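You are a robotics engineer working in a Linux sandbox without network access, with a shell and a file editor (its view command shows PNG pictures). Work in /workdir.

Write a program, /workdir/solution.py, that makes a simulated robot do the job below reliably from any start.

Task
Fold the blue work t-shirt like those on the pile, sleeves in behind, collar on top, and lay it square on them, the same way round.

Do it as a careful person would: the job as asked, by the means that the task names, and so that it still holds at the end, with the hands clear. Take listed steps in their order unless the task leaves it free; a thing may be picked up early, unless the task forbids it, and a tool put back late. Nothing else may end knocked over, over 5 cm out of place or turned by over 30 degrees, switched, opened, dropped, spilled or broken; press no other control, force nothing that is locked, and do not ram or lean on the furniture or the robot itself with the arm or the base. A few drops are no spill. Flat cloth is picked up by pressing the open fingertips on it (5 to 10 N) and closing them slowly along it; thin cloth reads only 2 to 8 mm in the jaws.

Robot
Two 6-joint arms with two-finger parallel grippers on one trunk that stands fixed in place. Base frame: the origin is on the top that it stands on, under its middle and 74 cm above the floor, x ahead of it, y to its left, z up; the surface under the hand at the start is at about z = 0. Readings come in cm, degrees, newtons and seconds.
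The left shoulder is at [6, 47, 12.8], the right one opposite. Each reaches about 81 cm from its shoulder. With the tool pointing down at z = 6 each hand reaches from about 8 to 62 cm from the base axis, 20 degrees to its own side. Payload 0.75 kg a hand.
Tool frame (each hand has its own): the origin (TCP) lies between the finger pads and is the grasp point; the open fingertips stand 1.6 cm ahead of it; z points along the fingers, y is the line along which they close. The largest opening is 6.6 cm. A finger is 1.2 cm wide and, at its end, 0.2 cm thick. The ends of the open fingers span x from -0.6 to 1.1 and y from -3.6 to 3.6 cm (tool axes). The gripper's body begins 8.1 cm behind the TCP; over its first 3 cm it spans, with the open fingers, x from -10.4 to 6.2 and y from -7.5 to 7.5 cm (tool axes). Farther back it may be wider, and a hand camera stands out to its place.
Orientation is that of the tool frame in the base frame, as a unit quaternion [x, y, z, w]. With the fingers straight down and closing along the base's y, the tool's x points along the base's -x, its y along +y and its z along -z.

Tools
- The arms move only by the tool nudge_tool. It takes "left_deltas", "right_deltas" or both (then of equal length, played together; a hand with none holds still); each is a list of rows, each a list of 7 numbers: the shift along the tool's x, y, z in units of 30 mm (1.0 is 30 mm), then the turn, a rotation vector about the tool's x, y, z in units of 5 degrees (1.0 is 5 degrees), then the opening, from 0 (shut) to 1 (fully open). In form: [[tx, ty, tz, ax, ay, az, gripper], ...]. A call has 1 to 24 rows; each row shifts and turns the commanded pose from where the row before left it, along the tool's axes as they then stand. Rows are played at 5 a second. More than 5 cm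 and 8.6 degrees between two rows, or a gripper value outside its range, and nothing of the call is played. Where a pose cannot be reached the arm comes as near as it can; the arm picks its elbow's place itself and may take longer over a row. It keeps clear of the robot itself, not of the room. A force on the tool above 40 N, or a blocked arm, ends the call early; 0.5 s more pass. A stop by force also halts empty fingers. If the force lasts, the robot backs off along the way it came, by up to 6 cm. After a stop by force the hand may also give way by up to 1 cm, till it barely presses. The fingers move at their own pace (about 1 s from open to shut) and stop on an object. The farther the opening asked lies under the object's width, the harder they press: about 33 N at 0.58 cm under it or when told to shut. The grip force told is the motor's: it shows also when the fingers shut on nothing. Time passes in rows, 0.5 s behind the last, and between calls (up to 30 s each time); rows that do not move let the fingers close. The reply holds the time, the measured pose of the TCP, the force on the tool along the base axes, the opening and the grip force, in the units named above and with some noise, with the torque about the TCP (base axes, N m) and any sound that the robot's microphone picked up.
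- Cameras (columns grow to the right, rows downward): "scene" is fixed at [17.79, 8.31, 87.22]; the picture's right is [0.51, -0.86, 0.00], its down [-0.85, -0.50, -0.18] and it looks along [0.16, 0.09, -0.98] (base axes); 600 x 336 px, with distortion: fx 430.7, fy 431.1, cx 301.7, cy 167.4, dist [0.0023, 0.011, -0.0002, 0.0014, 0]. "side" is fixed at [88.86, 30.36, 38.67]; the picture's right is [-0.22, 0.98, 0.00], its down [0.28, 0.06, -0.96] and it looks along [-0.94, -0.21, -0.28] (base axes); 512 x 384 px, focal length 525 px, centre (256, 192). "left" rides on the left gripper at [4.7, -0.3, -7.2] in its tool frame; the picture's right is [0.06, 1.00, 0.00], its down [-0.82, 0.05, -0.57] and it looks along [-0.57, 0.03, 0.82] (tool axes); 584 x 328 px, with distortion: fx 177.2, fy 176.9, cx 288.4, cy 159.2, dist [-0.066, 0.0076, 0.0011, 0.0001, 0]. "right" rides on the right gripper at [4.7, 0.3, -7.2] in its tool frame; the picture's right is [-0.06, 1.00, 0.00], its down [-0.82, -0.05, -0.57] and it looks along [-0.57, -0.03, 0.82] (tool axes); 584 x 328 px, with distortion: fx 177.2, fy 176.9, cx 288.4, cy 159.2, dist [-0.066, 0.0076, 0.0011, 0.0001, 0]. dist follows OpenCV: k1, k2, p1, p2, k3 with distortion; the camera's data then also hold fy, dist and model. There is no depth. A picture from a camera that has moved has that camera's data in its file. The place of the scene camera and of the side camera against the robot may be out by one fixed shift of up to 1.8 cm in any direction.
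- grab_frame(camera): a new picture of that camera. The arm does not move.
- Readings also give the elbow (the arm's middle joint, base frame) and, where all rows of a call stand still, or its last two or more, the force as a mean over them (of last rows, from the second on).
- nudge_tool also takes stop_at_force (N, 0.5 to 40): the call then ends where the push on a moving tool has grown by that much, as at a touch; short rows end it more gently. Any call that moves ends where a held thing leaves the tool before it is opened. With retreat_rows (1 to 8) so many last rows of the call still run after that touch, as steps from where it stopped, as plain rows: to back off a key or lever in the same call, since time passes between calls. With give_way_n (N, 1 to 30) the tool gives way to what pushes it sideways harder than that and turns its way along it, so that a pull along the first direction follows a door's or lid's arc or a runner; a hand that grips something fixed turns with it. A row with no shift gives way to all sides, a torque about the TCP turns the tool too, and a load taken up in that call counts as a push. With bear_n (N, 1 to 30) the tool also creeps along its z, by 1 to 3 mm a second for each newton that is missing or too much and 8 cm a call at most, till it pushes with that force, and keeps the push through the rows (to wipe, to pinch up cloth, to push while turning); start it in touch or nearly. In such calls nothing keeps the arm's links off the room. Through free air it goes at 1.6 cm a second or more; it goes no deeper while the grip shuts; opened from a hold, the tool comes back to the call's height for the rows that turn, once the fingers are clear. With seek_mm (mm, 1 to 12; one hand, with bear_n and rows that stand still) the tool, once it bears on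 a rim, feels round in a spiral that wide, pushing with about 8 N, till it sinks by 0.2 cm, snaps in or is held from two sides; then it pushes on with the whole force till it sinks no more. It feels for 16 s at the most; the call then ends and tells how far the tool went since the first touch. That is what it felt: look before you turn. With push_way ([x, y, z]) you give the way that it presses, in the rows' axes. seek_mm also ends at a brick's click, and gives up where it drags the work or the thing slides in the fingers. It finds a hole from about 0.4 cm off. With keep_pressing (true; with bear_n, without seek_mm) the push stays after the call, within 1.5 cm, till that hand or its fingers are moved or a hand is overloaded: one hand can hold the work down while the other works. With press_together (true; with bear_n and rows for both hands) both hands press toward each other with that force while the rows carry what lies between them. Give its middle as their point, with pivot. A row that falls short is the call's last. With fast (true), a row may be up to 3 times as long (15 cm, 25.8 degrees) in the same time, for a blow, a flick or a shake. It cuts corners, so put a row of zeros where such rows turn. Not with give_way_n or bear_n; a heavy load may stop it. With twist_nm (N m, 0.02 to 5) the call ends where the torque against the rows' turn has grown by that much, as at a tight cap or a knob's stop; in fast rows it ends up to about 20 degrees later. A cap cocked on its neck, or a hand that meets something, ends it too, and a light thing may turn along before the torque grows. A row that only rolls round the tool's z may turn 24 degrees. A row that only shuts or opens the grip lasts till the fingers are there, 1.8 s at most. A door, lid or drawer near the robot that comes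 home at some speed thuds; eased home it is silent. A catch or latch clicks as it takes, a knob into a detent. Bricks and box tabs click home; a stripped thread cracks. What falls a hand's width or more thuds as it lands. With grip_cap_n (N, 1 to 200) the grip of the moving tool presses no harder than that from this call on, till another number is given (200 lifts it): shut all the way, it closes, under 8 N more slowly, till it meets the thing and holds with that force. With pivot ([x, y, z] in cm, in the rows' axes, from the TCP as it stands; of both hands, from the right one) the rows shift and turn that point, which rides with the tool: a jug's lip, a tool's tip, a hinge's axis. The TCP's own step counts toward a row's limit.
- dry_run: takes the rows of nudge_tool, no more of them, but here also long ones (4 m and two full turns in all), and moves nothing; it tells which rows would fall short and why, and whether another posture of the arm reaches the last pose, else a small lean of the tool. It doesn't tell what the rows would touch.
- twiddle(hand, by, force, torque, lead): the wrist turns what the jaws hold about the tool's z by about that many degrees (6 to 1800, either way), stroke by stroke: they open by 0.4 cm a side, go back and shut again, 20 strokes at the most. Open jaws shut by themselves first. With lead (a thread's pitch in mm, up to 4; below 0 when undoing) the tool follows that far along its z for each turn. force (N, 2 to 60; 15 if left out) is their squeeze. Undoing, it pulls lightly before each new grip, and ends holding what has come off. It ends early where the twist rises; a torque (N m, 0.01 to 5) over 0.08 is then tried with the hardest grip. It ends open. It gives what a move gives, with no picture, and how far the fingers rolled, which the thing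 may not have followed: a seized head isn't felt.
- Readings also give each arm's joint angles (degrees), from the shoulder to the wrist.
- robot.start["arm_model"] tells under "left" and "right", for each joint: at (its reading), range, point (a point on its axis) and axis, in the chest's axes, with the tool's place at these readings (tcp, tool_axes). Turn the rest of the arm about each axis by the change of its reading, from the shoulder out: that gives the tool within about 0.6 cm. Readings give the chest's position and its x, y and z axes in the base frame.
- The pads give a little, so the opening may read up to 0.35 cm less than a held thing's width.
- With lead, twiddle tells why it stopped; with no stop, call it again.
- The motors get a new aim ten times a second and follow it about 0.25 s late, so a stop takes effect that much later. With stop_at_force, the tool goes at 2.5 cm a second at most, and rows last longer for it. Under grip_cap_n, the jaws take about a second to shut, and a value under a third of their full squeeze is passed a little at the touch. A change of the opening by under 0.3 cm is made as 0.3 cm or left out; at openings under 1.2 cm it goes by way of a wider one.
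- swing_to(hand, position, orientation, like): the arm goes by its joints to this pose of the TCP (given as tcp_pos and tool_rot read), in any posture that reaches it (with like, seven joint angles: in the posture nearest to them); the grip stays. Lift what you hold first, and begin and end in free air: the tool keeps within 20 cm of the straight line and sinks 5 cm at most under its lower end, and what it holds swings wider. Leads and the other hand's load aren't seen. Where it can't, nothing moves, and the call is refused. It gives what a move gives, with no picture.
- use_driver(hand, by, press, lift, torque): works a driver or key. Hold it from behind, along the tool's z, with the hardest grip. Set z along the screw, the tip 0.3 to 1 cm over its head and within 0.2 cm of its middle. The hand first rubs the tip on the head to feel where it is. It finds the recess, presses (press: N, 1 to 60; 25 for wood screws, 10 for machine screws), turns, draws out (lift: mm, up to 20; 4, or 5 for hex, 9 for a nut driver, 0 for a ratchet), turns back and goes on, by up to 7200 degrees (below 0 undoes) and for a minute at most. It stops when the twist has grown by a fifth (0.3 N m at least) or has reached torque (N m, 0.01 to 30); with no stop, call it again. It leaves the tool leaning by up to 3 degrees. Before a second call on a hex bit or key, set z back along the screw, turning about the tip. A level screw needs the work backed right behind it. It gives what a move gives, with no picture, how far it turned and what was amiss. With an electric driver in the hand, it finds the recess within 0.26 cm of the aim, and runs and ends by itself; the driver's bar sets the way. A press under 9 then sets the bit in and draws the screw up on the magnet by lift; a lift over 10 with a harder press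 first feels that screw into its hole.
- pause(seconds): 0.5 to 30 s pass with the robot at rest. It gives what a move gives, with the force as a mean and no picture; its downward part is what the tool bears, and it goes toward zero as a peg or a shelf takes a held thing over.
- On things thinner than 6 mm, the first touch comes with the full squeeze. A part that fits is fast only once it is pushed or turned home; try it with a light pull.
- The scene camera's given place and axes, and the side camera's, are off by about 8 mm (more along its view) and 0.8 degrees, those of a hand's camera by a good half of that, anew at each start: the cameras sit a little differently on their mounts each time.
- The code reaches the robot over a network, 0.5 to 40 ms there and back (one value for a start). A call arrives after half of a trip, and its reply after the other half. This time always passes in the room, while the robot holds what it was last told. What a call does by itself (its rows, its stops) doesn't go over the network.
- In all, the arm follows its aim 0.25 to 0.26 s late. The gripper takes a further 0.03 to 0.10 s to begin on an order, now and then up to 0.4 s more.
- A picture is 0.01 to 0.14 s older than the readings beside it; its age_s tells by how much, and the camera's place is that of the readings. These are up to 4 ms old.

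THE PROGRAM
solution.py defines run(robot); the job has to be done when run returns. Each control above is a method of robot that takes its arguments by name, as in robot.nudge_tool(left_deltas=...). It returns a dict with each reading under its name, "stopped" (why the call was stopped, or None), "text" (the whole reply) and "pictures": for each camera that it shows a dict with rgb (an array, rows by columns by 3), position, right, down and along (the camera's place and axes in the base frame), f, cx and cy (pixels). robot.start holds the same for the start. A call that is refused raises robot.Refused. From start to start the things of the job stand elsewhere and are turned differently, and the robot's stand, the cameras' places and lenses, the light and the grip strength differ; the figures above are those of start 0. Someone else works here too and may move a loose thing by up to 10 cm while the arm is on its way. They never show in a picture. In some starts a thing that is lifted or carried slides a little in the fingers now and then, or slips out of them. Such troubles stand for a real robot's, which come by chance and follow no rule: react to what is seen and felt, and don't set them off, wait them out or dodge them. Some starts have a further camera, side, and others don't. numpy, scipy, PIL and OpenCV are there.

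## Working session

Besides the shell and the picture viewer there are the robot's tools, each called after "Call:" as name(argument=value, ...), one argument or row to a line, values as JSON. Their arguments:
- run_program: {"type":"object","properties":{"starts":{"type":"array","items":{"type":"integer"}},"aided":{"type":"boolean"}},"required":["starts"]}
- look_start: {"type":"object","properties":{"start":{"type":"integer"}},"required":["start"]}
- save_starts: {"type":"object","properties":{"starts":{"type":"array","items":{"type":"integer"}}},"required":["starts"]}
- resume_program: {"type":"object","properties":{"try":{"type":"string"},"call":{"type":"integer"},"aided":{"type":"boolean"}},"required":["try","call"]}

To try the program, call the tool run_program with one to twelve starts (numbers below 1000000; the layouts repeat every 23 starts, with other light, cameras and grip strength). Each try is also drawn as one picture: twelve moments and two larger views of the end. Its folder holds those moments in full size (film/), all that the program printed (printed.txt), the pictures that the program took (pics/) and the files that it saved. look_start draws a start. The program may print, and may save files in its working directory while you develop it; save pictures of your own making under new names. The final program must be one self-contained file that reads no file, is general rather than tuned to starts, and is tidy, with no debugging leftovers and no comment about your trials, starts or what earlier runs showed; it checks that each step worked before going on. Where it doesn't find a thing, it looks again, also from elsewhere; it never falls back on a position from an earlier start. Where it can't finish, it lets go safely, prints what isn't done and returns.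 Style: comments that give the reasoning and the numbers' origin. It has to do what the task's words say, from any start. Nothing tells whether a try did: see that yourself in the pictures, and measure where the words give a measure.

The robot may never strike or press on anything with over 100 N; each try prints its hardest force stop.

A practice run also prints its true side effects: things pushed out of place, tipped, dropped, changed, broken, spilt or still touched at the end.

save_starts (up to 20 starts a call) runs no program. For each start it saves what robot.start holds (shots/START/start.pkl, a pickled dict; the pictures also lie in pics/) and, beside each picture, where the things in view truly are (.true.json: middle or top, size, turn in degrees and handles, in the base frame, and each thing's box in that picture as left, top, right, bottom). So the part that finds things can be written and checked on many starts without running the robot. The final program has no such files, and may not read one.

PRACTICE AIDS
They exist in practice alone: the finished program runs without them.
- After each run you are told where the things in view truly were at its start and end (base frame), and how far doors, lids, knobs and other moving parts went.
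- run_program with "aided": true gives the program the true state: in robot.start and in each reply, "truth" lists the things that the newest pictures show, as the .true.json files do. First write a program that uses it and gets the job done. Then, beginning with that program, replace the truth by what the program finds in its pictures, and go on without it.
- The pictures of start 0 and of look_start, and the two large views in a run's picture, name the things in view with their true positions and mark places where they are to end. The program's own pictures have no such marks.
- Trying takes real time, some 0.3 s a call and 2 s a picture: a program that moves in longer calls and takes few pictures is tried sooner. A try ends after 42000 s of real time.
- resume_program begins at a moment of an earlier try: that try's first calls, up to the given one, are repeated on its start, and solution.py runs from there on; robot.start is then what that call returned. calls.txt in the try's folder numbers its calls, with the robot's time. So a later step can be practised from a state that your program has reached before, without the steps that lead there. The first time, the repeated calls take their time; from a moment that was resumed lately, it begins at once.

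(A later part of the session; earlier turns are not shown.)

View /workdir/out/a.png

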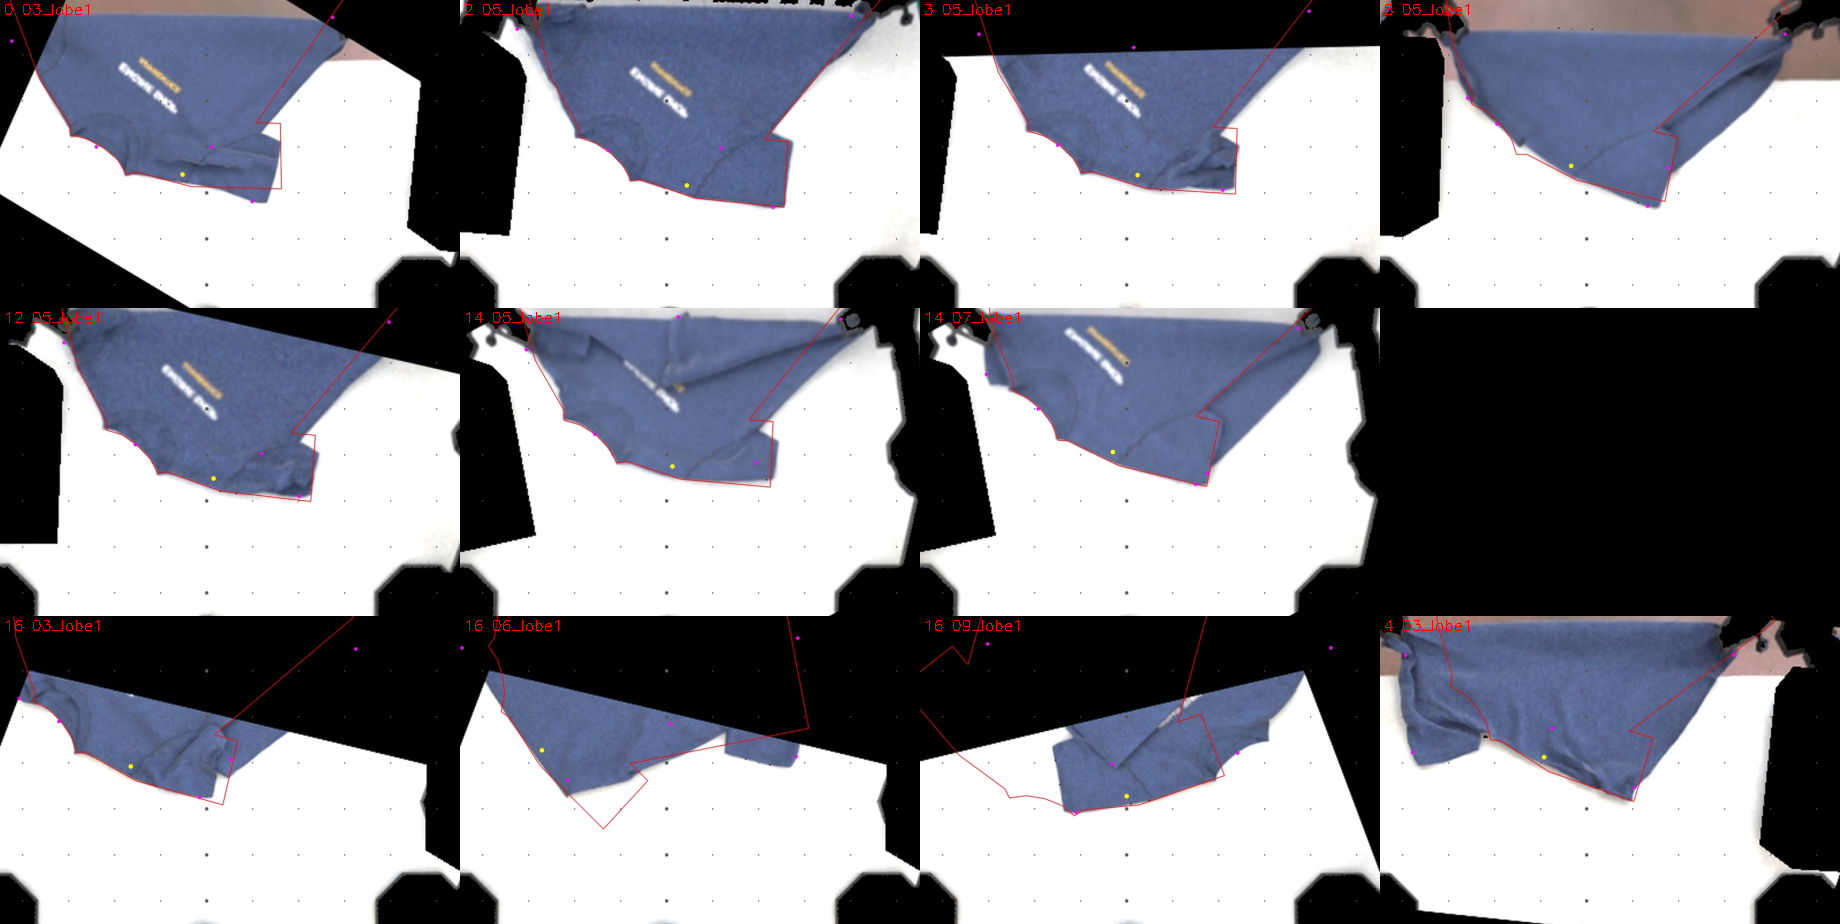

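```bash
cd /workdir; wc -l src/*.py; cat src/job.py
```

```text
  169 src/arms.py
   43 src/dbg.py
  440 src/job.py
   64 src/shove.py
  168 src/sight.py
  146 src/vision.py
   28 src/xp.py
 1058 total
from shove import *
import copy

LOOKOUT = {h: [30, 50 * SIGN[h], 40, -90 * SIGN[h], 1, 0, 0] for h in BOTH}
INK_V = 18.25
PACKET_LENGTH = 36.3
HEM_HALF = 28.7
SHOULDER_HOLD = 17.2, 7.1
DIAGONAL = 66.
CAP = 150  # DBG
U, V = SHIRT.u, SHIRT.v

def inward(plan, tip):
    near = GRID[plan.cloth & (np.linalg.norm(GRID - tip, axis=-1) < 4)]
    if not len(near):
        raise Stopped('no cloth where it should lie')
    return unit(near.mean(0) - tip)

def bluntness(plan, scale=3):
    return np.where(plan.cloth, cv2.GaussianBlur(plan.cloth.astype(np.float32), (0, 0), scale * PX), np.inf)

def tips(plan):
    """Tips of the cloth's outline, the sharpest first."""
    around, found = bluntness(plan), []
    around = np.where(around < .45, around - .7 * bluntness(plan, 10).clip(0, 1), np.inf)
    while len(found) < 6 and around.min() < np.inf:
        found.append(GRID[np.unravel_index(around.argmin(), around.shape)])
        around[np.linalg.norm(GRID - found[-1], axis=-1) < 8] = np.inf
    return found

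def hem_corners(plan):
    part = np.hypot(U - HALF_BODY, V - LENGTH) < 22
    points = SHIRT.points[part] - [HALF_BODY, -LENGTH]
    pose, share = plan.fit(points, SHIRT.normals[part], plan.search(points, SHIRT.normals[part], range(0, 360, 10)))
    log('  # corner', rr(pose), round(share, 2))  # DBG
    return [pose[:2]] if share > .9 else []

def at_tip(plan, tip, inset):
    into = inward(plan, tip)
    return (*(tip + inset * into), angle(into) + 90)

def edge_at(plan, pose, side, v):
    """u of the cloth's edge on one side."""
    return local(pose, plan.rim(spot(pose, 0, v), pose[2] + 90 - 90 * side))[0]

def find_print(plan, pose):
    """Middle of the white line of print near where it belongs, or None."""
    u, v = np.moveaxis(local(pose, GRID) * [1, -1], -1, 0)
    chest = plan.cloth & (plan.distance < -2) & (np.abs(u) < 15) & (np.abs(v - INK_V - 2) < 11)
    white, yellow = plan.ink(chest) if chest.any() else ([], [])
    log('  # ink', len(white) / PX**2, len(yellow) / PX**2)  # DBG
    if min(len(white), len(yellow)) < 2 * PX**2:
        return None
    return placed(pose, np.percentile(local(pose, white), [4, 96], axis=0).mean(0))

def find_open(plan):
    """Pose of the hem of a shirt that lies open with its collar toward +y, and how well it fits."""
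    part = (U > -12) & (U < 30)
    pose = plan.search(SHIRT.points[part], SHIRT.normals[part], range(-30, 31, 5), (np.zeros(2), np.array([31, 32]), 25))
    pose, whole = plan.fit_part(part, pose)
    hem, hem_share = plan.fit_part((U > -10) & (V > 40), pose)
    top, top_share = plan.fit_near(SHIRT, pose, 14, 4, 15)
    return hem, hem_share, top, top_share

class Job:
    def __init__(s, robot):
        s.robot, s.arms = robot, Arms(robot)
        s.table = s.pile = s.scene = None
        s.misses, s.avoid = 0, np.full(2, 999.)

    def mirror(s, views=()):
        s.arms.swap()
        for v in (s.scene, *views):
            v.mirror()
        s.table = s.table[[0, 1, 3, 2]]
        s.pile, s.home, s.avoid = mirrored(s.pile), mirrored(s.home), s.avoid * [1, -1]

    def face_pile(s):
        if s.home[1] < 0:
            s.mirror()

    def shoot(s, hands, lean=0):
        a, poses = s.arms, {h: LOOKOUT[h][:6] + [lean * SIGN[h]] for h in hands}
        if any(np.abs(a.pose[h] - poses[h]).max() > 1 for h in hands):
            a.go(poses, step=13)
        cameras = ['scene'] * (not lean) + [a.name[h] for h in hands]
        replies = [s.robot.grab_frame(camera=c) for c in cameras]
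        remember(s, replies)  # DBG
        return [View(r['pictures'][c], a.side) for r, c in zip(replies, cameras)]

    def views(s, hands=BOTH):
        views = s.shoot(hands)
        views[0].pos, views[0].axes = s.scene.pos, s.scene.axes
        if hands:
            register(views[1:], np.array([HAND_SPREAD] * len(hands)), s.table)
        return views

    def look(s, hands=BOTH, z=.4, hanging=False):
        return Plan(s.views(hands), s.table, z, s.pile, hanging)

    def survey(s):
        s.arms.go({h: [None, None, max(28, s.arms.pose[h][2])] for h in BOTH})
        outward = s.shoot(BOTH, 22)
        views = s.shoot(BOTH) + outward
        s.table = register(views, np.array([SCENE_SPREAD] + [HAND_SPREAD] * 4))
        s.scene = copy.copy(views[0])
        s.pile, cover = find_pile(views, s.table)
        s.home = s.pile.copy()
        log('  # table', rr(s.table), 'pile', rr(s.pile), cover, [v.marks for v in views])  # DBG
        return views

    def far_edge(s):
        return np.nan_to_num(s.table[0], nan=70)

    def push_pile(s, shove, hand, lean):
        a = s.arms
        _, touch, facing = shoved(s.pile, shove, .5)
        off = wrap(facing - azimuth(hand, touch))
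        off -= 180 * np.sign(off) * (abs(off) + abs(facing - shoved(s.pile, shove)[2]) > 135)
        twist = azimuth(hand, touch) + off - facing
        def at(share, clear, z):
            _, touch, facing = shoved(s.pile, shove, share)
            return {hand: [*(touch - clear * heading(facing)), z, facing + twist, 1, *lean * heading(facing)]}
        a.go(at(0, 4, 21), at(0, 4, 11), {**at(0, 4, 4.2), 'step': 3}, ease=57)
        try:
            a.go(*[at(share, 1, 2.3) for share in np.linspace(0, 1, 2 + int(shove[3] / 1.8))], {'rows': 1}, step=4, ease=57)
        finally:
            back = a.pose[hand][:2] - 3 * heading(a.pose[hand][3] - twist)
            a.go({hand: [*back, 4]}, {hand: [*back, 22]}, {hand: LOOKOUT[hand]}, ease=57)

    def slide_pile(s, goal, slack, views, loaded=False):
        top, lean = PILE_TOP + 2 * loaded, 22 * loaded
        for _ in range(8):
            if misfit(s.pile, goal, slack) < 1:
                break
            cloth = GRID[::12, ::12][Plan(views, s.table, pile=s.pile, hanging=True).cloth[::12, ::12]]
            shove, hand = plan_shove(s.pile, goal, slack, s.table, cloth[:0] if loaded else cloth, lean)
            if shove is None and misfit(s.pile, goal, slack) > 1.6:
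                shove, hand = plan_shove(s.pile, goal, slack, s.table + 5, cloth[:0], lean / 2)
            if shove is None:
                break
            guess = shoved(s.pile, shove)[0]
            log('  # shove', rr(s.pile), rr(shove), hand, 'goal', rr(goal))  # DBG
            try:
                s.push_pile(shove, hand, lean)
            except Stopped as why:
                log('STOPPED push', why)  # DBG
                guess = shoved(s.pile, shove, .5)[0]
            views = s.views()
            seen, cover = find_pile(views, s.table, guess, top)
            s.pile = guess if seen is None else seen
            log('  # pile', rr(s.pile), 'wanted', rr(guess), round(cover, 2))  # DBG
        return views

    def make_room(s, views):
        if s.home[1] < 0:
            s.mirror(views)
        if s.pile[1] < 49:
            place = [39., min(54, np.nan_to_num(s.table[2], nan=99) - 17.7), 90 * np.sign(wrap(s.home[2]))]
            views = s.slide_pile(np.array(place), [5, 2.5, 12], views)
        return views

    def middle(s, margin=0.):
        return np.sign(s.pile[1]) * min(np.clip(abs(s.pile[1]) - 51, -3, 0), -margin)

    def pair(s, x, y, z, span):
        return {h: [np.broadcast_to(x, 2)[i], y + SIGN[h] * span / 2, z, None, 0, 0, 0] for i, h in enumerate(BOTH)}

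    def stretch(s, x, y, z, span, step, most):
        a = s.arms
        way = s.pair(x, y, z, span)
        a.go({h: [None, None, max(15, a.pose[h][2]), None, 0] for h in BOTH}, {h: way[h][:3] + [OUT, 0, 0, 0] for h in BOTH}, step=7)
        while True:
            a.check(BOTH)
            reached = np.linalg.norm(a.at(P) - a.at(N))
            if span - reached > 2 or span >= most:
                log('  # span', round(reached, 1))  # DBG
                return reached
            span += step
            a.go(s.pair(x, y, z, span))

    def take_corner(s, views):
        a = s.arms
        plan = Plan(views, s.table, pile=s.pile, hanging=True)
        fresh = [tip for tip in tips(plan) if np.linalg.norm(tip - s.avoid) > 11]
        spots = [at_tip(plan, tip, 2.6) for tip in hem_corners(plan) + fresh]
        note('heap', plan, dots=[p[:2] for p in spots[:2]])  # DBG
        choices = [(p, min(BOTH, key=lambda h: radius(h, p[:2]))) for p in spots if p[0] < s.far_edge() - 2]
        choices = [(p, hand) for p, hand in choices if can_pinch(hand, p)]
        if not choices:
            raise Stopped('no corner of the shirt is in reach')
        place, hand = choices[s.misses % len(choices)]
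        s.misses += 1
        a.pinch({hand: (*place, 20 * np.cos(np.radians(place[2] - 90 - azimuth(hand, place))))}, gap=.55, above=14)
        a.go({hand: [None, None, 25, None, 0]}, step=6)
        s.misses = 0
        if hand == P:
            s.mirror()

    def take_tail(s):
        a = s.arms
        a.go({N: [None, None, max(25, a.pose[N][2]), None, 0, 0, 0]}, {N: [28, -24, 77, OUT], P: LOOKOUT[P]}, step=8)
        for top, start in (75, -9), (61, 2), (47, 10):
            a.go({N: [27, start, top, OUT], 'step': 4}, {'rows': 3}, {N: [34, start - 31, top - 26, OUT]}, step=4.9)
            a.check([N])
            plan = s.look([P], hanging=True)
            cloth = GRID[plan.cloth]
            if len(cloth):
                place = at_tip(plan, cloth[(cloth @ [-.2, 1]).argmax()], 3.)
                note('tail', plan, dots=[place[:2]])  # DBG
                if can_pinch(P, place) and place[1] > start - 20:
                    a.pinch({P: place}, gap=.6)
                    return s.stretch(36, s.middle(5), 52, top - 21, 4.5, 76)
        raise Stopped('the tail is not to be seen')

    def find_shoulder(s):
        """With the diagonal trailed over the table; mirrors so that N has the hem's corner."""
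        views, part, found = s.views([]), (U < 9) & (V < 40), []
        corner = np.array([2 - HALF_BODY, 2 - LENGTH])
        for _ in range(2):
            plan, held = Plan(views, s.table, pile=s.pile), s.arms.at(N)[:2]
            pose = plan.search(SHIRT.points[part], SHIRT.normals[part], range(30, 66, 5), (corner, held, 7))
            pose = plan.fit_part((U < 8) & (U > -30) & (V < 14), pose)[0]
            collar, shoulder = (plan.traces(pose, part) for part in ((np.abs(U) < 9) & (V < 5), (U < -9) & (U > -30) & (V < 14)))
            place = (*spot(pose, -SHOULDER_HOLD[0], SHOULDER_HOLD[1]), pose[2] + 20)
            likely = 36 < pose[2] < 60 and np.linalg.norm(placed(pose, corner) - held) < 16.5 and can_pinch(P, place)
            found.append((likely * (collar > .72) * (shoulder > .68) * (collar + shoulder), place))
            note('lobe' + str(len(found)), plan, [placed(pose, SHIRT.corners)], [place[:2]], pose=pose, share=found[-1][0], collar=collar, shoulder=shoulder, d=np.linalg.norm(placed(pose, corner) - held))  # DBG
            s.mirror(views)
        score, place = max(found)
        if score > found[0][0]:
            s.mirror()
        return place if score else None

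    def trail(s, span):
        a, y, far = s.arms, s.middle(6), min(s.far_edge() + 7, 67)
        a.go(s.pair(22, y, 50, span), {'rows': 2}, *[s.pair(x, y, z, span) for x, z in ((40, 30), (56, 12), (far, 6))], step=4.9)
        a.check(BOTH)
        place = s.find_shoulder()
        a.go({h: [far - 16, None, 5] for h in BOTH}, step=6)
        return place

    def lay(s, span):
        a, y, ends = s.arms, s.middle(), np.array([13.5, 10.5])
        a.go(s.pair(66, y, 52, span), {'rows': 2}, step=5)
        a.check(BOTH)
        a.go(*[s.pair(ends + x, y, z, span) for x, z in ((39, 33), (19, 11), (5, 3), (0, 2.2))], step=4.9)
        a.release(BOTH)

    def lay_from_corner(s):
        a = s.arms
        for _ in range(5):
            s.cap()  # DBG
            span = s.take_tail()
            place = s.trail(span) if span > DIAGONAL else None
            if place:
                a.release([P])
                a.pinch({P: place})
                span = s.stretch(46, s.middle(), 54, 50, 4, 66)
                if 49 < span < 62:
                    return s.lay(span - 1)
            else:
                s.mirror()
            a.release([P], up=4 if a.pose[P][2] > 20 else 16)
        raise Stopped('the corners are not found')

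    def cap(s):  # DBG
        if s.arms.last['time'] > CAP: raise Stopped('dev cap')  # DBG

    def spread(s, views):
        a = s.arms
        for _ in range(6):
            found = []
            for _ in range(2):
                plan = Plan(views, s.table, pile=s.pile)
                found.append((plan, *find_open(plan)))
                s.mirror(views)
            flipped = sum(found[1][2::2]) > sum(found[0][2::2])
            if flipped:
                s.mirror(views)
            plan, hem, hem_share, top, top_share = found[flipped]
            ink = find_print(plan, hem) if hem_share > .8 else None
            near = [edge_at(plan, hem, -1, v) for v in (37, 55)]
            if plan.area > 1500:  # DBG
                note('laid', plan, [placed(top, SHIRT.points[V < 30]), placed(hem, SHIRT.points[V > 35])], hem=hem, top=top, shares=[hem_share, top_share], ink=[] if ink is None else local(hem, ink), near=near)  # DBG
            if ink is not None and np.linalg.norm(ink - spot(hem, 0, INK_V - 1)) < 5 and max(near) < -19:
                return plan, hem
            s.cap()  # DBG
            far = {P: (*spot(top, *SHOULDER_HOLD), top[2] - 20), N: (*spot(hem, HALF_BODY - 2.2, LENGTH - 2.2), hem[2] + 45)}
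            if min(hem_share, top_share) > .8 and all(can_pinch(h, p) and p[0] < s.far_edge() - 2 for h, p in far.items()):
                a.pinch(far)
                s.lay(s.stretch(46, s.middle(), 54, 50, 4, 66) - 1)
            else:
                s.take_corner(views)
                s.lay_from_corner()
            views = s.views()
        raise Stopped('the shirt does not lie flat yet')

    def rod(s, stretch):
        """Poses for both hands that carry what they hold as on a rod; and the rod's present middle and direction."""
        a = s.arms
        between, twist = a.pose[P][:2] - a.pose[N][:2], {h: a.pose[h][3] for h in BOTH}
        half, held = (np.linalg.norm(between) + stretch) / 2, 90 + wrap(angle(between) - 90)
        def line(middle, z, turn, toe=0., lean=0.):
            return {h: [*(middle + SIGN[h] * half * heading(turn)), z, twist[h] + turn - held, 0,
                        *(lean * heading(turn - 90) - SIGN[h] * toe * heading(turn))] for h in BOTH}
        return line, a.pose[N][:2] + between / 2, held

    def double(s, plan, hem):
        a, v = s.arms, LENGTH - HEM_HALF
        near, far = (spot(hem, edge_at(plan, hem, side, v) - 1.7 * side, v) for side in (-1, 1))
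        across = heading(hem[2])
        near += across * max(0, 9.5 - near[0])
        far -= across * max(0, far[0] - s.far_edge() + 2)
        note('tuck', plan, dots=[near, far])  # DBG
        if not (can_pinch(P, near) and can_pinch(N, far)):
            raise Stopped('the side seams are out of reach')
        a.pinch({P: (*near, hem[2] + 90), N: (*far, hem[2] + 90, 0, 180 * (s.home[1] < 0))})
        s.face_pile()
        line, middle, held = s.rod(.4)
        start, end = np.array([[33.6, 9.2], [30.4, -27.5]])
        turn = angle(start - end) + 90
        swing = [line(middle + (start - middle) * k, 45, held + (turn - held) * k) for k in np.linspace(0, 1, 3 + int(abs(turn - held) / 12))]
        a.go(line(middle, 10, held), *swing, {'rows': 4}, step=4.9, ease=58.5)
        a.check(BOTH)
        snap(s, 'hang', ('scene', 'side'))  # DBG
        a.go(*[line(start + (end - start) * k, z, turn) for k, z in ((0, 40), (.64, 15), (.9, 5.5), (1, 3))], {'rows': 1}, step=4, ease=58.5)
        a.release(BOTH)
        return np.r_[start, turn - 180]

    def see_doubled(s, views, guess):
        """Pose of the doubled shirt's neck, its length, and the two places to take it by."""
        plan = Plan(views, s.table, .7, s.pile)
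        ends = [plan.rim(spot(guess, u, 22), guess[2] - 90) for u in (-12, 12)]
        pose = np.r_[guess[:2], angle(ends[1] - ends[0])]
        ink = find_print(plan, pose)
        if ink is None:
            note('doubled', plan)  # DBG
            raise Stopped('the chest is not on top')
        pose[:2] = ink - turned([0, -INK_V], pose[2])
        top, share = plan.fit_part((np.abs(U) < 16) & (V < 7), pose)
        length = -local(pose, np.mean(ends, 0))[1]
        foot = spot(pose, np.clip(edge_at(plan, pose, 1, length - 3) - HALF_BODY, -2.5, 2.5), length)
        neck = top[:2] if share > .7 else pose[:2]
        raw = pose  # DBG
        pose = np.r_[neck, angle(neck - foot) - 90]
        length = np.linalg.norm(neck - foot)
        end = plan.rim(spot(pose, -15, 22), pose[2] - 90) + 2.2 * heading(pose[2] + 90)
        holds = {P: spot(pose, -15, 11), N: end}
        sides = np.array([[edge_at(plan, pose, side, v) for v in (10, 20, length - 4)] for side in (-1, 1)])  # DBG
        note('doubled', plan, [placed(pose, SHIRT.points[V < 30])], list(holds.values()), pose=pose, raw=raw, top=top, share=share, length=length, ink=local(pose, ink), left=sides[0], right=sides[1])  # DBG
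        if abs(length - PACKET_LENGTH) > 5:
            raise Stopped('the cross fold is out of place')
        return pose, length, holds

    def fetch_pile(s, views, pose):
        goal, slack = np.array([37.3, max(spot(pose, u, 0)[1] for u in (-7, 7)) + 2.5 + 18.4, 0]), [2.6, 1.8, 8]
        views = s.slide_pile(goal, slack, views)
        if misfit(s.pile, goal, slack) > 2.2:
            raise Stopped('the pile does not come beside the shirt')
        return views

    def fold_sides(s, views, pose, length, holds):
        a = s.arms
        goal = np.r_[spot(s.pile, 0, (PACKET_LENGTH - length - FOLDED_LENGTH) / 2), s.pile[2]]
        plan = Plan(views, s.table, PILE_TOP); ink = find_print(plan, goal); note('ready', plan, [placed(s.pile, PILE.points)], list(holds.values()), pose=pose, pile=s.pile, ink=[] if ink is None else local(s.pile, ink))  # DBG
        a.pinch({P: (*holds[P], pose[2], 12), N: (*holds[N], pose[2])}, gap=.95, z=.1, least=.26)
        s.lay_on_pile(pose, goal)

    def lay_on_pile(s, pose, goal):
        a = s.arms
        line, middle, held = s.rod(.8)
        turn, v = held + wrap(goal[2] - pose[2]), -local(pose, middle)[1]
        def over(w, z, lean=0.):
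            return line(spot(goal, 0, v) + w * heading(turn - 90), PILE_TOP + z, turn, 8, lean)
        out = heading(held - 90)
        a.go(line(middle, 10, held, 8), line(middle + 9 * out, 40, held, 8), line(middle + 10 * out, 56, held, 8), over(-10.5, 51), {'rows': 4}, step=4.5, ease=58.5)
        a.check(BOTH)
        snap(s, 'above')  # DBG
        a.go(over(12, 31), {'rows': 1}, step=3.5, ease=58.5)
        snap(s, 'reverse')  # DBG
        a.go(over(2, 22, 10), over(-3, 11, 35), over(-8.5, 5, 50), over(-12.4, 2.8, 50), {'rows': 1}, step=3.5, ease=58.5)
        snap(s, 'down')  # DBG
        a.release(BOTH)

    def inspect(s):
        views = s.views()
        plan = Plan(views, s.table, PILE_TOP + 1.5)
        neck = np.r_[spot(s.pile, 0, -FOLDED_LENGTH / 2), s.pile[2]]
        ink = find_print(Plan(views, s.table, PILE_TOP + 2.5), neck)
        note('done', plan, [placed(s.pile, PILE.points)], pile=s.pile, ink=[] if ink is None else local(s.pile, ink))  # DBG
        snap(s, 'end', ('side',))  # DBG
        return views

    def recover(s):
        """Leaves the shirt in N alone if the table is clear for it, else on the table."""
        a = s.arms
        held = [h for h in BOTH if a.holds(h)]
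        if any(a.pose[h][0] > s.far_edge() - 10 for h in held):
            a.go({h: [min(a.pose[h][0], s.far_edge() - 14), None, max(15, a.pose[h][2])] for h in held}, step=6)
        if held == [P]:
            s.mirror()
        for h in (P,) if held else BOTH:
            if a.pose[h][4] < 1:
                a.release([h], up=4)
            a.go({h: [None, None, max(22, a.pose[h][2])]}, {h: LOOKOUT[h]})
        if held and abs(s.pile[1]) < 44:
            y = -18 * np.sign(s.pile[1])
            a.go({N: [None, None, max(25, a.pose[N][2]), None, 0, 0, 0]}, {N: [28, -10, 66, OUT]}, {N: [32, y, 48, OUT]}, {N: [30, y, 12, OUT]}, step=6)
            a.release([N])

    def fold(s, plan, hem):
        guess = s.double(plan, hem)
        views = s.views()
        first = s.see_doubled(views, guess)
        views = s.fetch_pile(views, first[0])
        again = s.see_doubled(views, first[0])
        s.fold_sides(views, *(again if np.linalg.norm(again[2][N] - first[2][N]) > 2.5 else first))
        return s.inspect()

def run(robot):
    job = Job(robot)
    views = job.survey()
    for attempt in range(8):
        try:
            if attempt:
                job.recover()
                if job.arms.holds(N):
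                    job.lay_from_corner()
                views = job.views()
            views = job.fold(*job.spread(job.make_room(views)))
            break
        except Stopped as why:
            log('STOPPED', why)  # DBG
            if 'dev cap' in str(why) or robot_time(job) > CAP: return  # DBG
    else:
        print('Not done')
        return  # DBG
    views = job.slide_pile(job.home, [3.2, 3.2, 18], views, loaded=True)
    job.inspect()  # DBG
```

```bash
cd /workdir; cat src/arms.py src/dbg.py
```

```text
from sight import *
import time  # DBG
from dbg import *  # DBG

P, N = 'P', 'N'
BOTH = (P, N)
SIGN = {P: 1, N: -1}
SHOULDER = {h: np.array([6., 47. * SIGN[h], 12.8]) for h in BOTH}
UPPER, FORE, HAND = 30.58, 30.0, 19.97
DOWN = Rot.from_quat([0, 1, 0, 0])
OUT = 'outward'
MIRROR = np.array([1, -1, 1, -1, 1, 1, -1])
TILTS = np.arange(-30., 135., .5)

class Stopped(Exception):
    """A step has not gone as planned."""

def azimuth(hand, p):
    return angle(np.asarray(p[:2]) - SHOULDER[hand][:2])

def radius(hand, p):
    return np.linalg.norm(np.asarray(p)[..., :2] - SHOULDER[hand][:2], axis=-1)

def leant(lean):
    """The turn that swings fingers from straight down toward lean (degrees along x and y)."""
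    return Rot.from_rotvec(np.asarray(lean, float) @ [[0, -1, 0], [1, 0, 0]], degrees=True)

def posture(hand, q, ease):
    """The orientation of pose q, tilted outward as far as the reach needs; None if nothing reaches."""
    out = heading(azimuth(hand, q))
    turns = leant(TILTS[:, None] * out) * (leant(q[5:]) * Rot.from_euler('z', q[3], degrees=True) * DOWN)
    fingers = turns.apply([0, 0, 1])
    wrist = q[:3] - HAND * fingers - SHOULDER[hand]
    r, d = np.linalg.norm(wrist[:, :2], axis=1), np.linalg.norm(wrist, axis=1)
    c = np.clip(d, 5, UPPER + FORE - 1e-6)
    upper = np.arctan2(r, wrist[:, 2]) - np.arccos((UPPER**2 + c * c - FORE**2) / (2 * UPPER * c))
    fore = upper + np.pi - np.arccos((UPPER**2 + FORE**2 - c * c) / (2 * UPPER * FORE))
    ahead = (unit(wrist[:, :2]) * fingers[:, :2]).sum(1)
    aside = np.abs((unit(wrist[:, :2]) * fingers[:, 1::-1]) @ [1, -1])
    under = ahead * np.cos(fore) - fingers[:, 2] * np.sin(fore) + .5 * aside
    bend = np.degrees(np.arccos(np.clip(ahead * np.sin(fore) + fingers[:, 2] * np.cos(fore), -1, 1)))
    ok = (d < 59.6) & (under > .2) & (bend < 120) & (np.degrees(upper) < 79) & (wrist[:, :2] @ out > 5)
    if not ok.any():
        return None
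    cost = np.abs(TILTS) + 3 * np.maximum(d - ease, 0)**2 + .05 * np.maximum(35 - bend, 0)**2
    return turns[int(np.argmin(np.where(ok, cost, np.inf)))]

def can_pinch(hand, p):
    return 16 < radius(hand, p[:2]) < 69.5 and np.linalg.norm(p[:2]) > 9.4

def stance(hand, p, along, wish=0., about=0.):
    """Twist, pitch and lean that put both fingertips level on p and close them as nearly along `along` as the reach allows."""
    a = azimuth(hand, p)
    shy = 40 * SIGN[hand] * (np.linalg.norm(p[:2]) < 16)
    for off in (shy + wrap(along - a - 90 - shy, 180)) * np.linspace(1, 0, 10):
        for pitch in np.arange(wish, 33 if off else 60):
            lean = pitch * heading(a + off)
            if np.linalg.norm(p - HAND * leant(lean).apply([0, 0, -1]) - SHOULDER[hand]) < 58.6:
                return a + off + about, pitch, lean
    raise Stopped('a spot is out of reach')

class Arms:
    """pose = x, y, z, twist, grip, lean along x, lean along y, in the mirrored frame"""
    def __init__(s, robot):
        s.robot, s.side, s.last = robot, 1, robot.start
        s.name = {P: 'left', N: 'right'}
        s.pose, s.rot = {}, {}
        for h in BOTH:
            s.sync(h)
    def swap(s):
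        s.side = -s.side
        s.name, s.rot = ({P: d[N], N: d[P]} for d in (s.name, s.rot))
        s.pose = {P: s.pose[N] * MIRROR, N: s.pose[P] * MIRROR}
    def mirror(s, p):
        return np.array(p, float) * [1, s.side, 1]
    def mirror_turn(s, turn):
        return Rot.from_quat(turn.as_quat() * [s.side, 1, s.side, 1])
    def at(s, h):
        return s.mirror(s.last[s.name[h] + '_tcp_pos'])
    def opening(s, h):
        return s.last[s.name[h] + '_opening']
    def holds(s, h):
        return s.pose[h][4] == 0 and s.opening(h) > .08
    def check(s, hands):
        if not all(s.holds(h) for h in hands):
            raise Stopped('the shirt has slipped out')
    def sync(s, h):
        s.rot[h] = Rot.from_quat(s.last[s.name[h] + '_tool_rot'])
        x, y, z, w = (s.mirror_turn(s.rot[h]) * DOWN.inv()).as_quat()
        a = azimuth(h, s.at(h))
        twist = a + wrap(2 * np.degrees(np.arctan2(z, w)) - a)
        s.pose[h] = np.r_[s.at(h), twist, min(1., s.opening(h) / 6.6) if s.opening(h) > 1.6 else 0., 0., 0.]
    def reachable(s, h, q, ease):
        q = q.copy()
        q[3] = np.clip(q[3], azimuth(h, q) - 160, azimuth(h, q) + 160)
        for _ in range(120):
            turn = posture(h, q, ease)
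            if turn is not None:
                return q, s.mirror_turn(turn)
            d = q[:3] - SHOULDER[h]
            q[:3] += -.3 * unit(d) if np.linalg.norm(d) > 62 else .3 * unit(d * [1, 1, 0])
        raise Stopped('a pose is out of reach')
    def go(s, *ways, step=9., ease=56.):
        hands = [h for h in BOTH if any(h in w for w in ways)]
        cur = {h: s.pose[h].copy() for h in hands}
        rows, poses, fast = {h: [] for h in hands}, [], False
        pos, rot = {h: s.pose[h][:3].copy() for h in hands}, {h: s.rot[h] for h in hands}
        for w in ways:
            goal = {h: cur[h].copy() for h in hands}
            for h in hands:
                for i, v in enumerate(w.get(h, ())):
                    if v is not None:
                        goal[h][i] = azimuth(h, goal[h]) if v is OUT else v
            n = w.get('rows') or int(np.ceil(max(1, *[np.linalg.norm(goal[h][:3] - cur[h][:3]) / w.get('step', step) for h in hands])))
            for k in range(1, n + 1):
                aim = {h: s.reachable(h, cur[h] + (goal[h] - cur[h]) * k / n, ease) for h in hands}
                if k == n: [log('   clipped', h, rr(goal[h][:3]), rr(aim[h][0][:3])) for h in hands if np.linalg.norm(aim[h][0][:3] - goal[h][:3]) > .5]  # DBG
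                turn = {h: (rot[h].inv() * aim[h][1]).as_rotvec() for h in hands}
                parts = int(np.ceil(max(1, *[max(np.degrees(np.linalg.norm(turn[h])) / 22, np.linalg.norm(aim[h][0][:3] - pos[h]) / 14) for h in hands])))
                shift = {h: (aim[h][0][:3] - pos[h]) / parts for h in hands}
                for _ in range(parts):
                    for h in hands:
                        rv = turn[h] / parts
                        rows[h].append([float(v) for v in (*rot[h].inv().apply(s.mirror(shift[h])) / 3, *np.degrees(rv) / 5, np.clip(aim[h][0][4], 0, 1))])
                        fast |= bool(np.linalg.norm(shift[h]) > 4.95 or np.degrees(np.linalg.norm(rv)) > 8.5)
                        pos[h], rot[h] = pos[h] + shift[h], rot[h] * Rot.from_rotvec(rv)
                    poses.append({h: (np.r_[pos[h], aim[h][0][3:]], rot[h]) for h in hands})
            cur = goal
        for i in range(0, len(poses), 24):
            try:
                s.last = s.robot.nudge_tool(**{s.name[h] + '_deltas': rows[h][i:i + 24] for h in hands}, fast=fast)
            except s.robot.Refused as refusal:
                raise Stopped(str(refusal))
            for h, (q, turn) in poses[min(i + 24, len(poses)) - 1].items():
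                s.pose[h], s.rot[h] = q, turn
            log_move(s, hands, len(poses))  # DBG
            if s.last['stopped'] or 'out of reach' in s.last['text']:
                for h in hands:
                    s.sync(h)
                raise Stopped(s.last['stopped'] or 'a row fell short')
    def pinch(s, spots, gap=.9, z=0., above=10., least=.08):
        """spots: hand -> (x, y, closing direction)"""
        for deeper in (0, .2, .35):
            def at(share, up=0.):
                way = {}
                for h, (x, y, *how) in spots.items():
                    twist, pitch, lean = stance(h, np.array([x, y, z + 1]), *how)
                    press = min(.8, radius(h, [x, y]) / 50) + deeper
                    way[h] = [x, y, z + up + heading(pitch) @ [1.8, .7] - press, twist, gap * share, *lean]
                return way
            def shut(*shares):
                return [{**at(share), 'rows': 1} for share in shares]
            try:
                s.go(at(1, 2.5 if deeper else above), at(1, 2.5), {**at(1), 'rows': 2}, *shut(*np.linspace(1, 0, 2 + round(5 * gap)), 0, 0), ease=58.8)
            except Stopped as why:
                if 'left the tool' not in str(why):
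                    raise
                s.go(*shut(0, 0, 0), ease=58.8)
            spots = {h: place for h, place in spots.items() if s.opening(h) <= (least if deeper < .3 else .08)}
            if not spots:
                return
            s.release(spots, up=2)
        raise Stopped('the pinch is empty')
    def release(s, hands, gap=.45, up=12):
        """Open, and draw back along the fingers."""
        fingers = {h: leant(s.pose[h][5:]).apply([0, 0, -1]) for h in hands}
        def back(by, rise=0.):
            return {h: [*(s.pose[h][:3] - by * fingers[h] + [0, 0, rise]), None, gap] for h in hands}
        s.go({**back(.1), 'rows': 1}, {**back(.5), 'rows': 3}, back(min(up, 4)), *[back(4, up - 4)] * int(up > 4), step=4.5, ease=58.8)
import time, os, pickle, numpy as np, cv2
import sight as S
LOG=open('log.txt','a',buffering=1); T0=time.time()
try: ST=int(os.getcwd().split('start')[-1].split('_')[0])
except ValueError: ST=0
LOOKS=[]
def log(*a): LOG.write(' '.join(map(str,a))+'\n')
def rr(v,n=1): return np.round(np.array(v,float),n).tolist()
def log_move(s,hands,n):
    L=s.last
    log(f"t={L['time']} w={time.time()-T0:.0f} n={n}", *[f"{h}{rr(s.pose[h][[0,1,2,3]])} t{np.degrees(np.arccos(np.clip(-s.rot[h].apply([0,0,1])[2],-1,1))):.0f} e{rr(s.at(h)-s.pose[h][:3])} F{rr(s.mirror(L[s.name[h]+'_contact_force']),0)} o{s.opening(h)}" for h in hands])
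    ex=[l for l in L['text'].split('\n') if l.strip() and (not l.startswith(('left','right','time','chest','stops so')) or 'reach' in l)]
    if ex: log('    >>',ex)
def remember(job,replies):
    tr={}
    for r in replies:
        for t in r.get('truth',[]):
            if t['name'].startswith('blue'): tr['tee']=t
            elif t['name'].startswith('folded') and t['centre'][2]>4: tr['pile']=t
    LOOKS.append(dict(cams=[list(r['pictures'])[0] for r in replies],side=job.arms.side,truth=tr,table=job.table,pile=job.pile,pose={h:q.copy() for h,q in job.arms.pose.items()},tag=None))
    pickle.dump(LOOKS,open('looks.pkl','wb'))
    if 'tee' in tr: t=tr['tee']; log('  # truth',{k:t[k] for k in ('centre','own_corners','neck','lies_open','top_z') if k in t},tr.get('pile',{}).get('centre'),tr.get('pile',{}).get('yaw'))
def draw(plan,lines=(),dots=(),truth=None,side=1):
    im=np.clip(plan.rgb*300,0,255).astype(np.uint8)[:,:,::-1].copy(); im=cv2.resize(im,None,fx=2,fy=2,interpolation=cv2.INTER_CUBIC)
    C=lambda p:(S.cell(np.array(p,float))[...,::-1]*2+.5).round().astype(np.int32)
    for x in range(0,70,10):
        for y in range(-80,81,10): cv2.circle(im,tuple(C([x,y]).tolist()),3 if x*y==0 else 1,(90,90,90),-1)
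    for l,c in zip(lines,[(0,0,255),(0,200,0),(0,160,255),(255,0,255)]*3): cv2.polylines(im,[C(l)],False,c,1,cv2.LINE_AA)
    for d in dots: cv2.circle(im,tuple(C(d).tolist()),4,(0,255,255),-1)
    if truth and 'tee' in truth:
        for k in truth['tee']['own_corners']+[truth['tee']['neck']]: cv2.circle(im,tuple(C([k[0],k[1]*side]).tolist()),3,(255,0,255),-1)
    return im[::-1,::-1]
def note(tag,plan,lines=(),dots=(),**kw):
    L=LOOKS[-1]; L['tag']=tag; pickle.dump(LOOKS,open('looks.pkl','wb'))
    log('  #',len(LOOKS)-1,tag,{k:rr(v,2) for k,v in kw.items()},'area',round(plan.area),'dots',rr(dots))
    cv2.imwrite(f'v{len(LOOKS)-1:02d}_{tag}.jpg',draw(plan,lines,dots,L['truth'],L['side']))
def snap(job,tag,cams=('scene','side')):
    rs=[]
    for c in cams:
        try: rs.append(job.robot.grab_frame(camera=c))
        except job.robot.Refused: pass
    remember(job,rs); LOOKS[-1]['tag']=tag; pickle.dump(LOOKS,open('looks.pkl','wb')); log('  #',len(LOOKS)-1,tag)
def robot_time(job): return job.arms.last['time']
```

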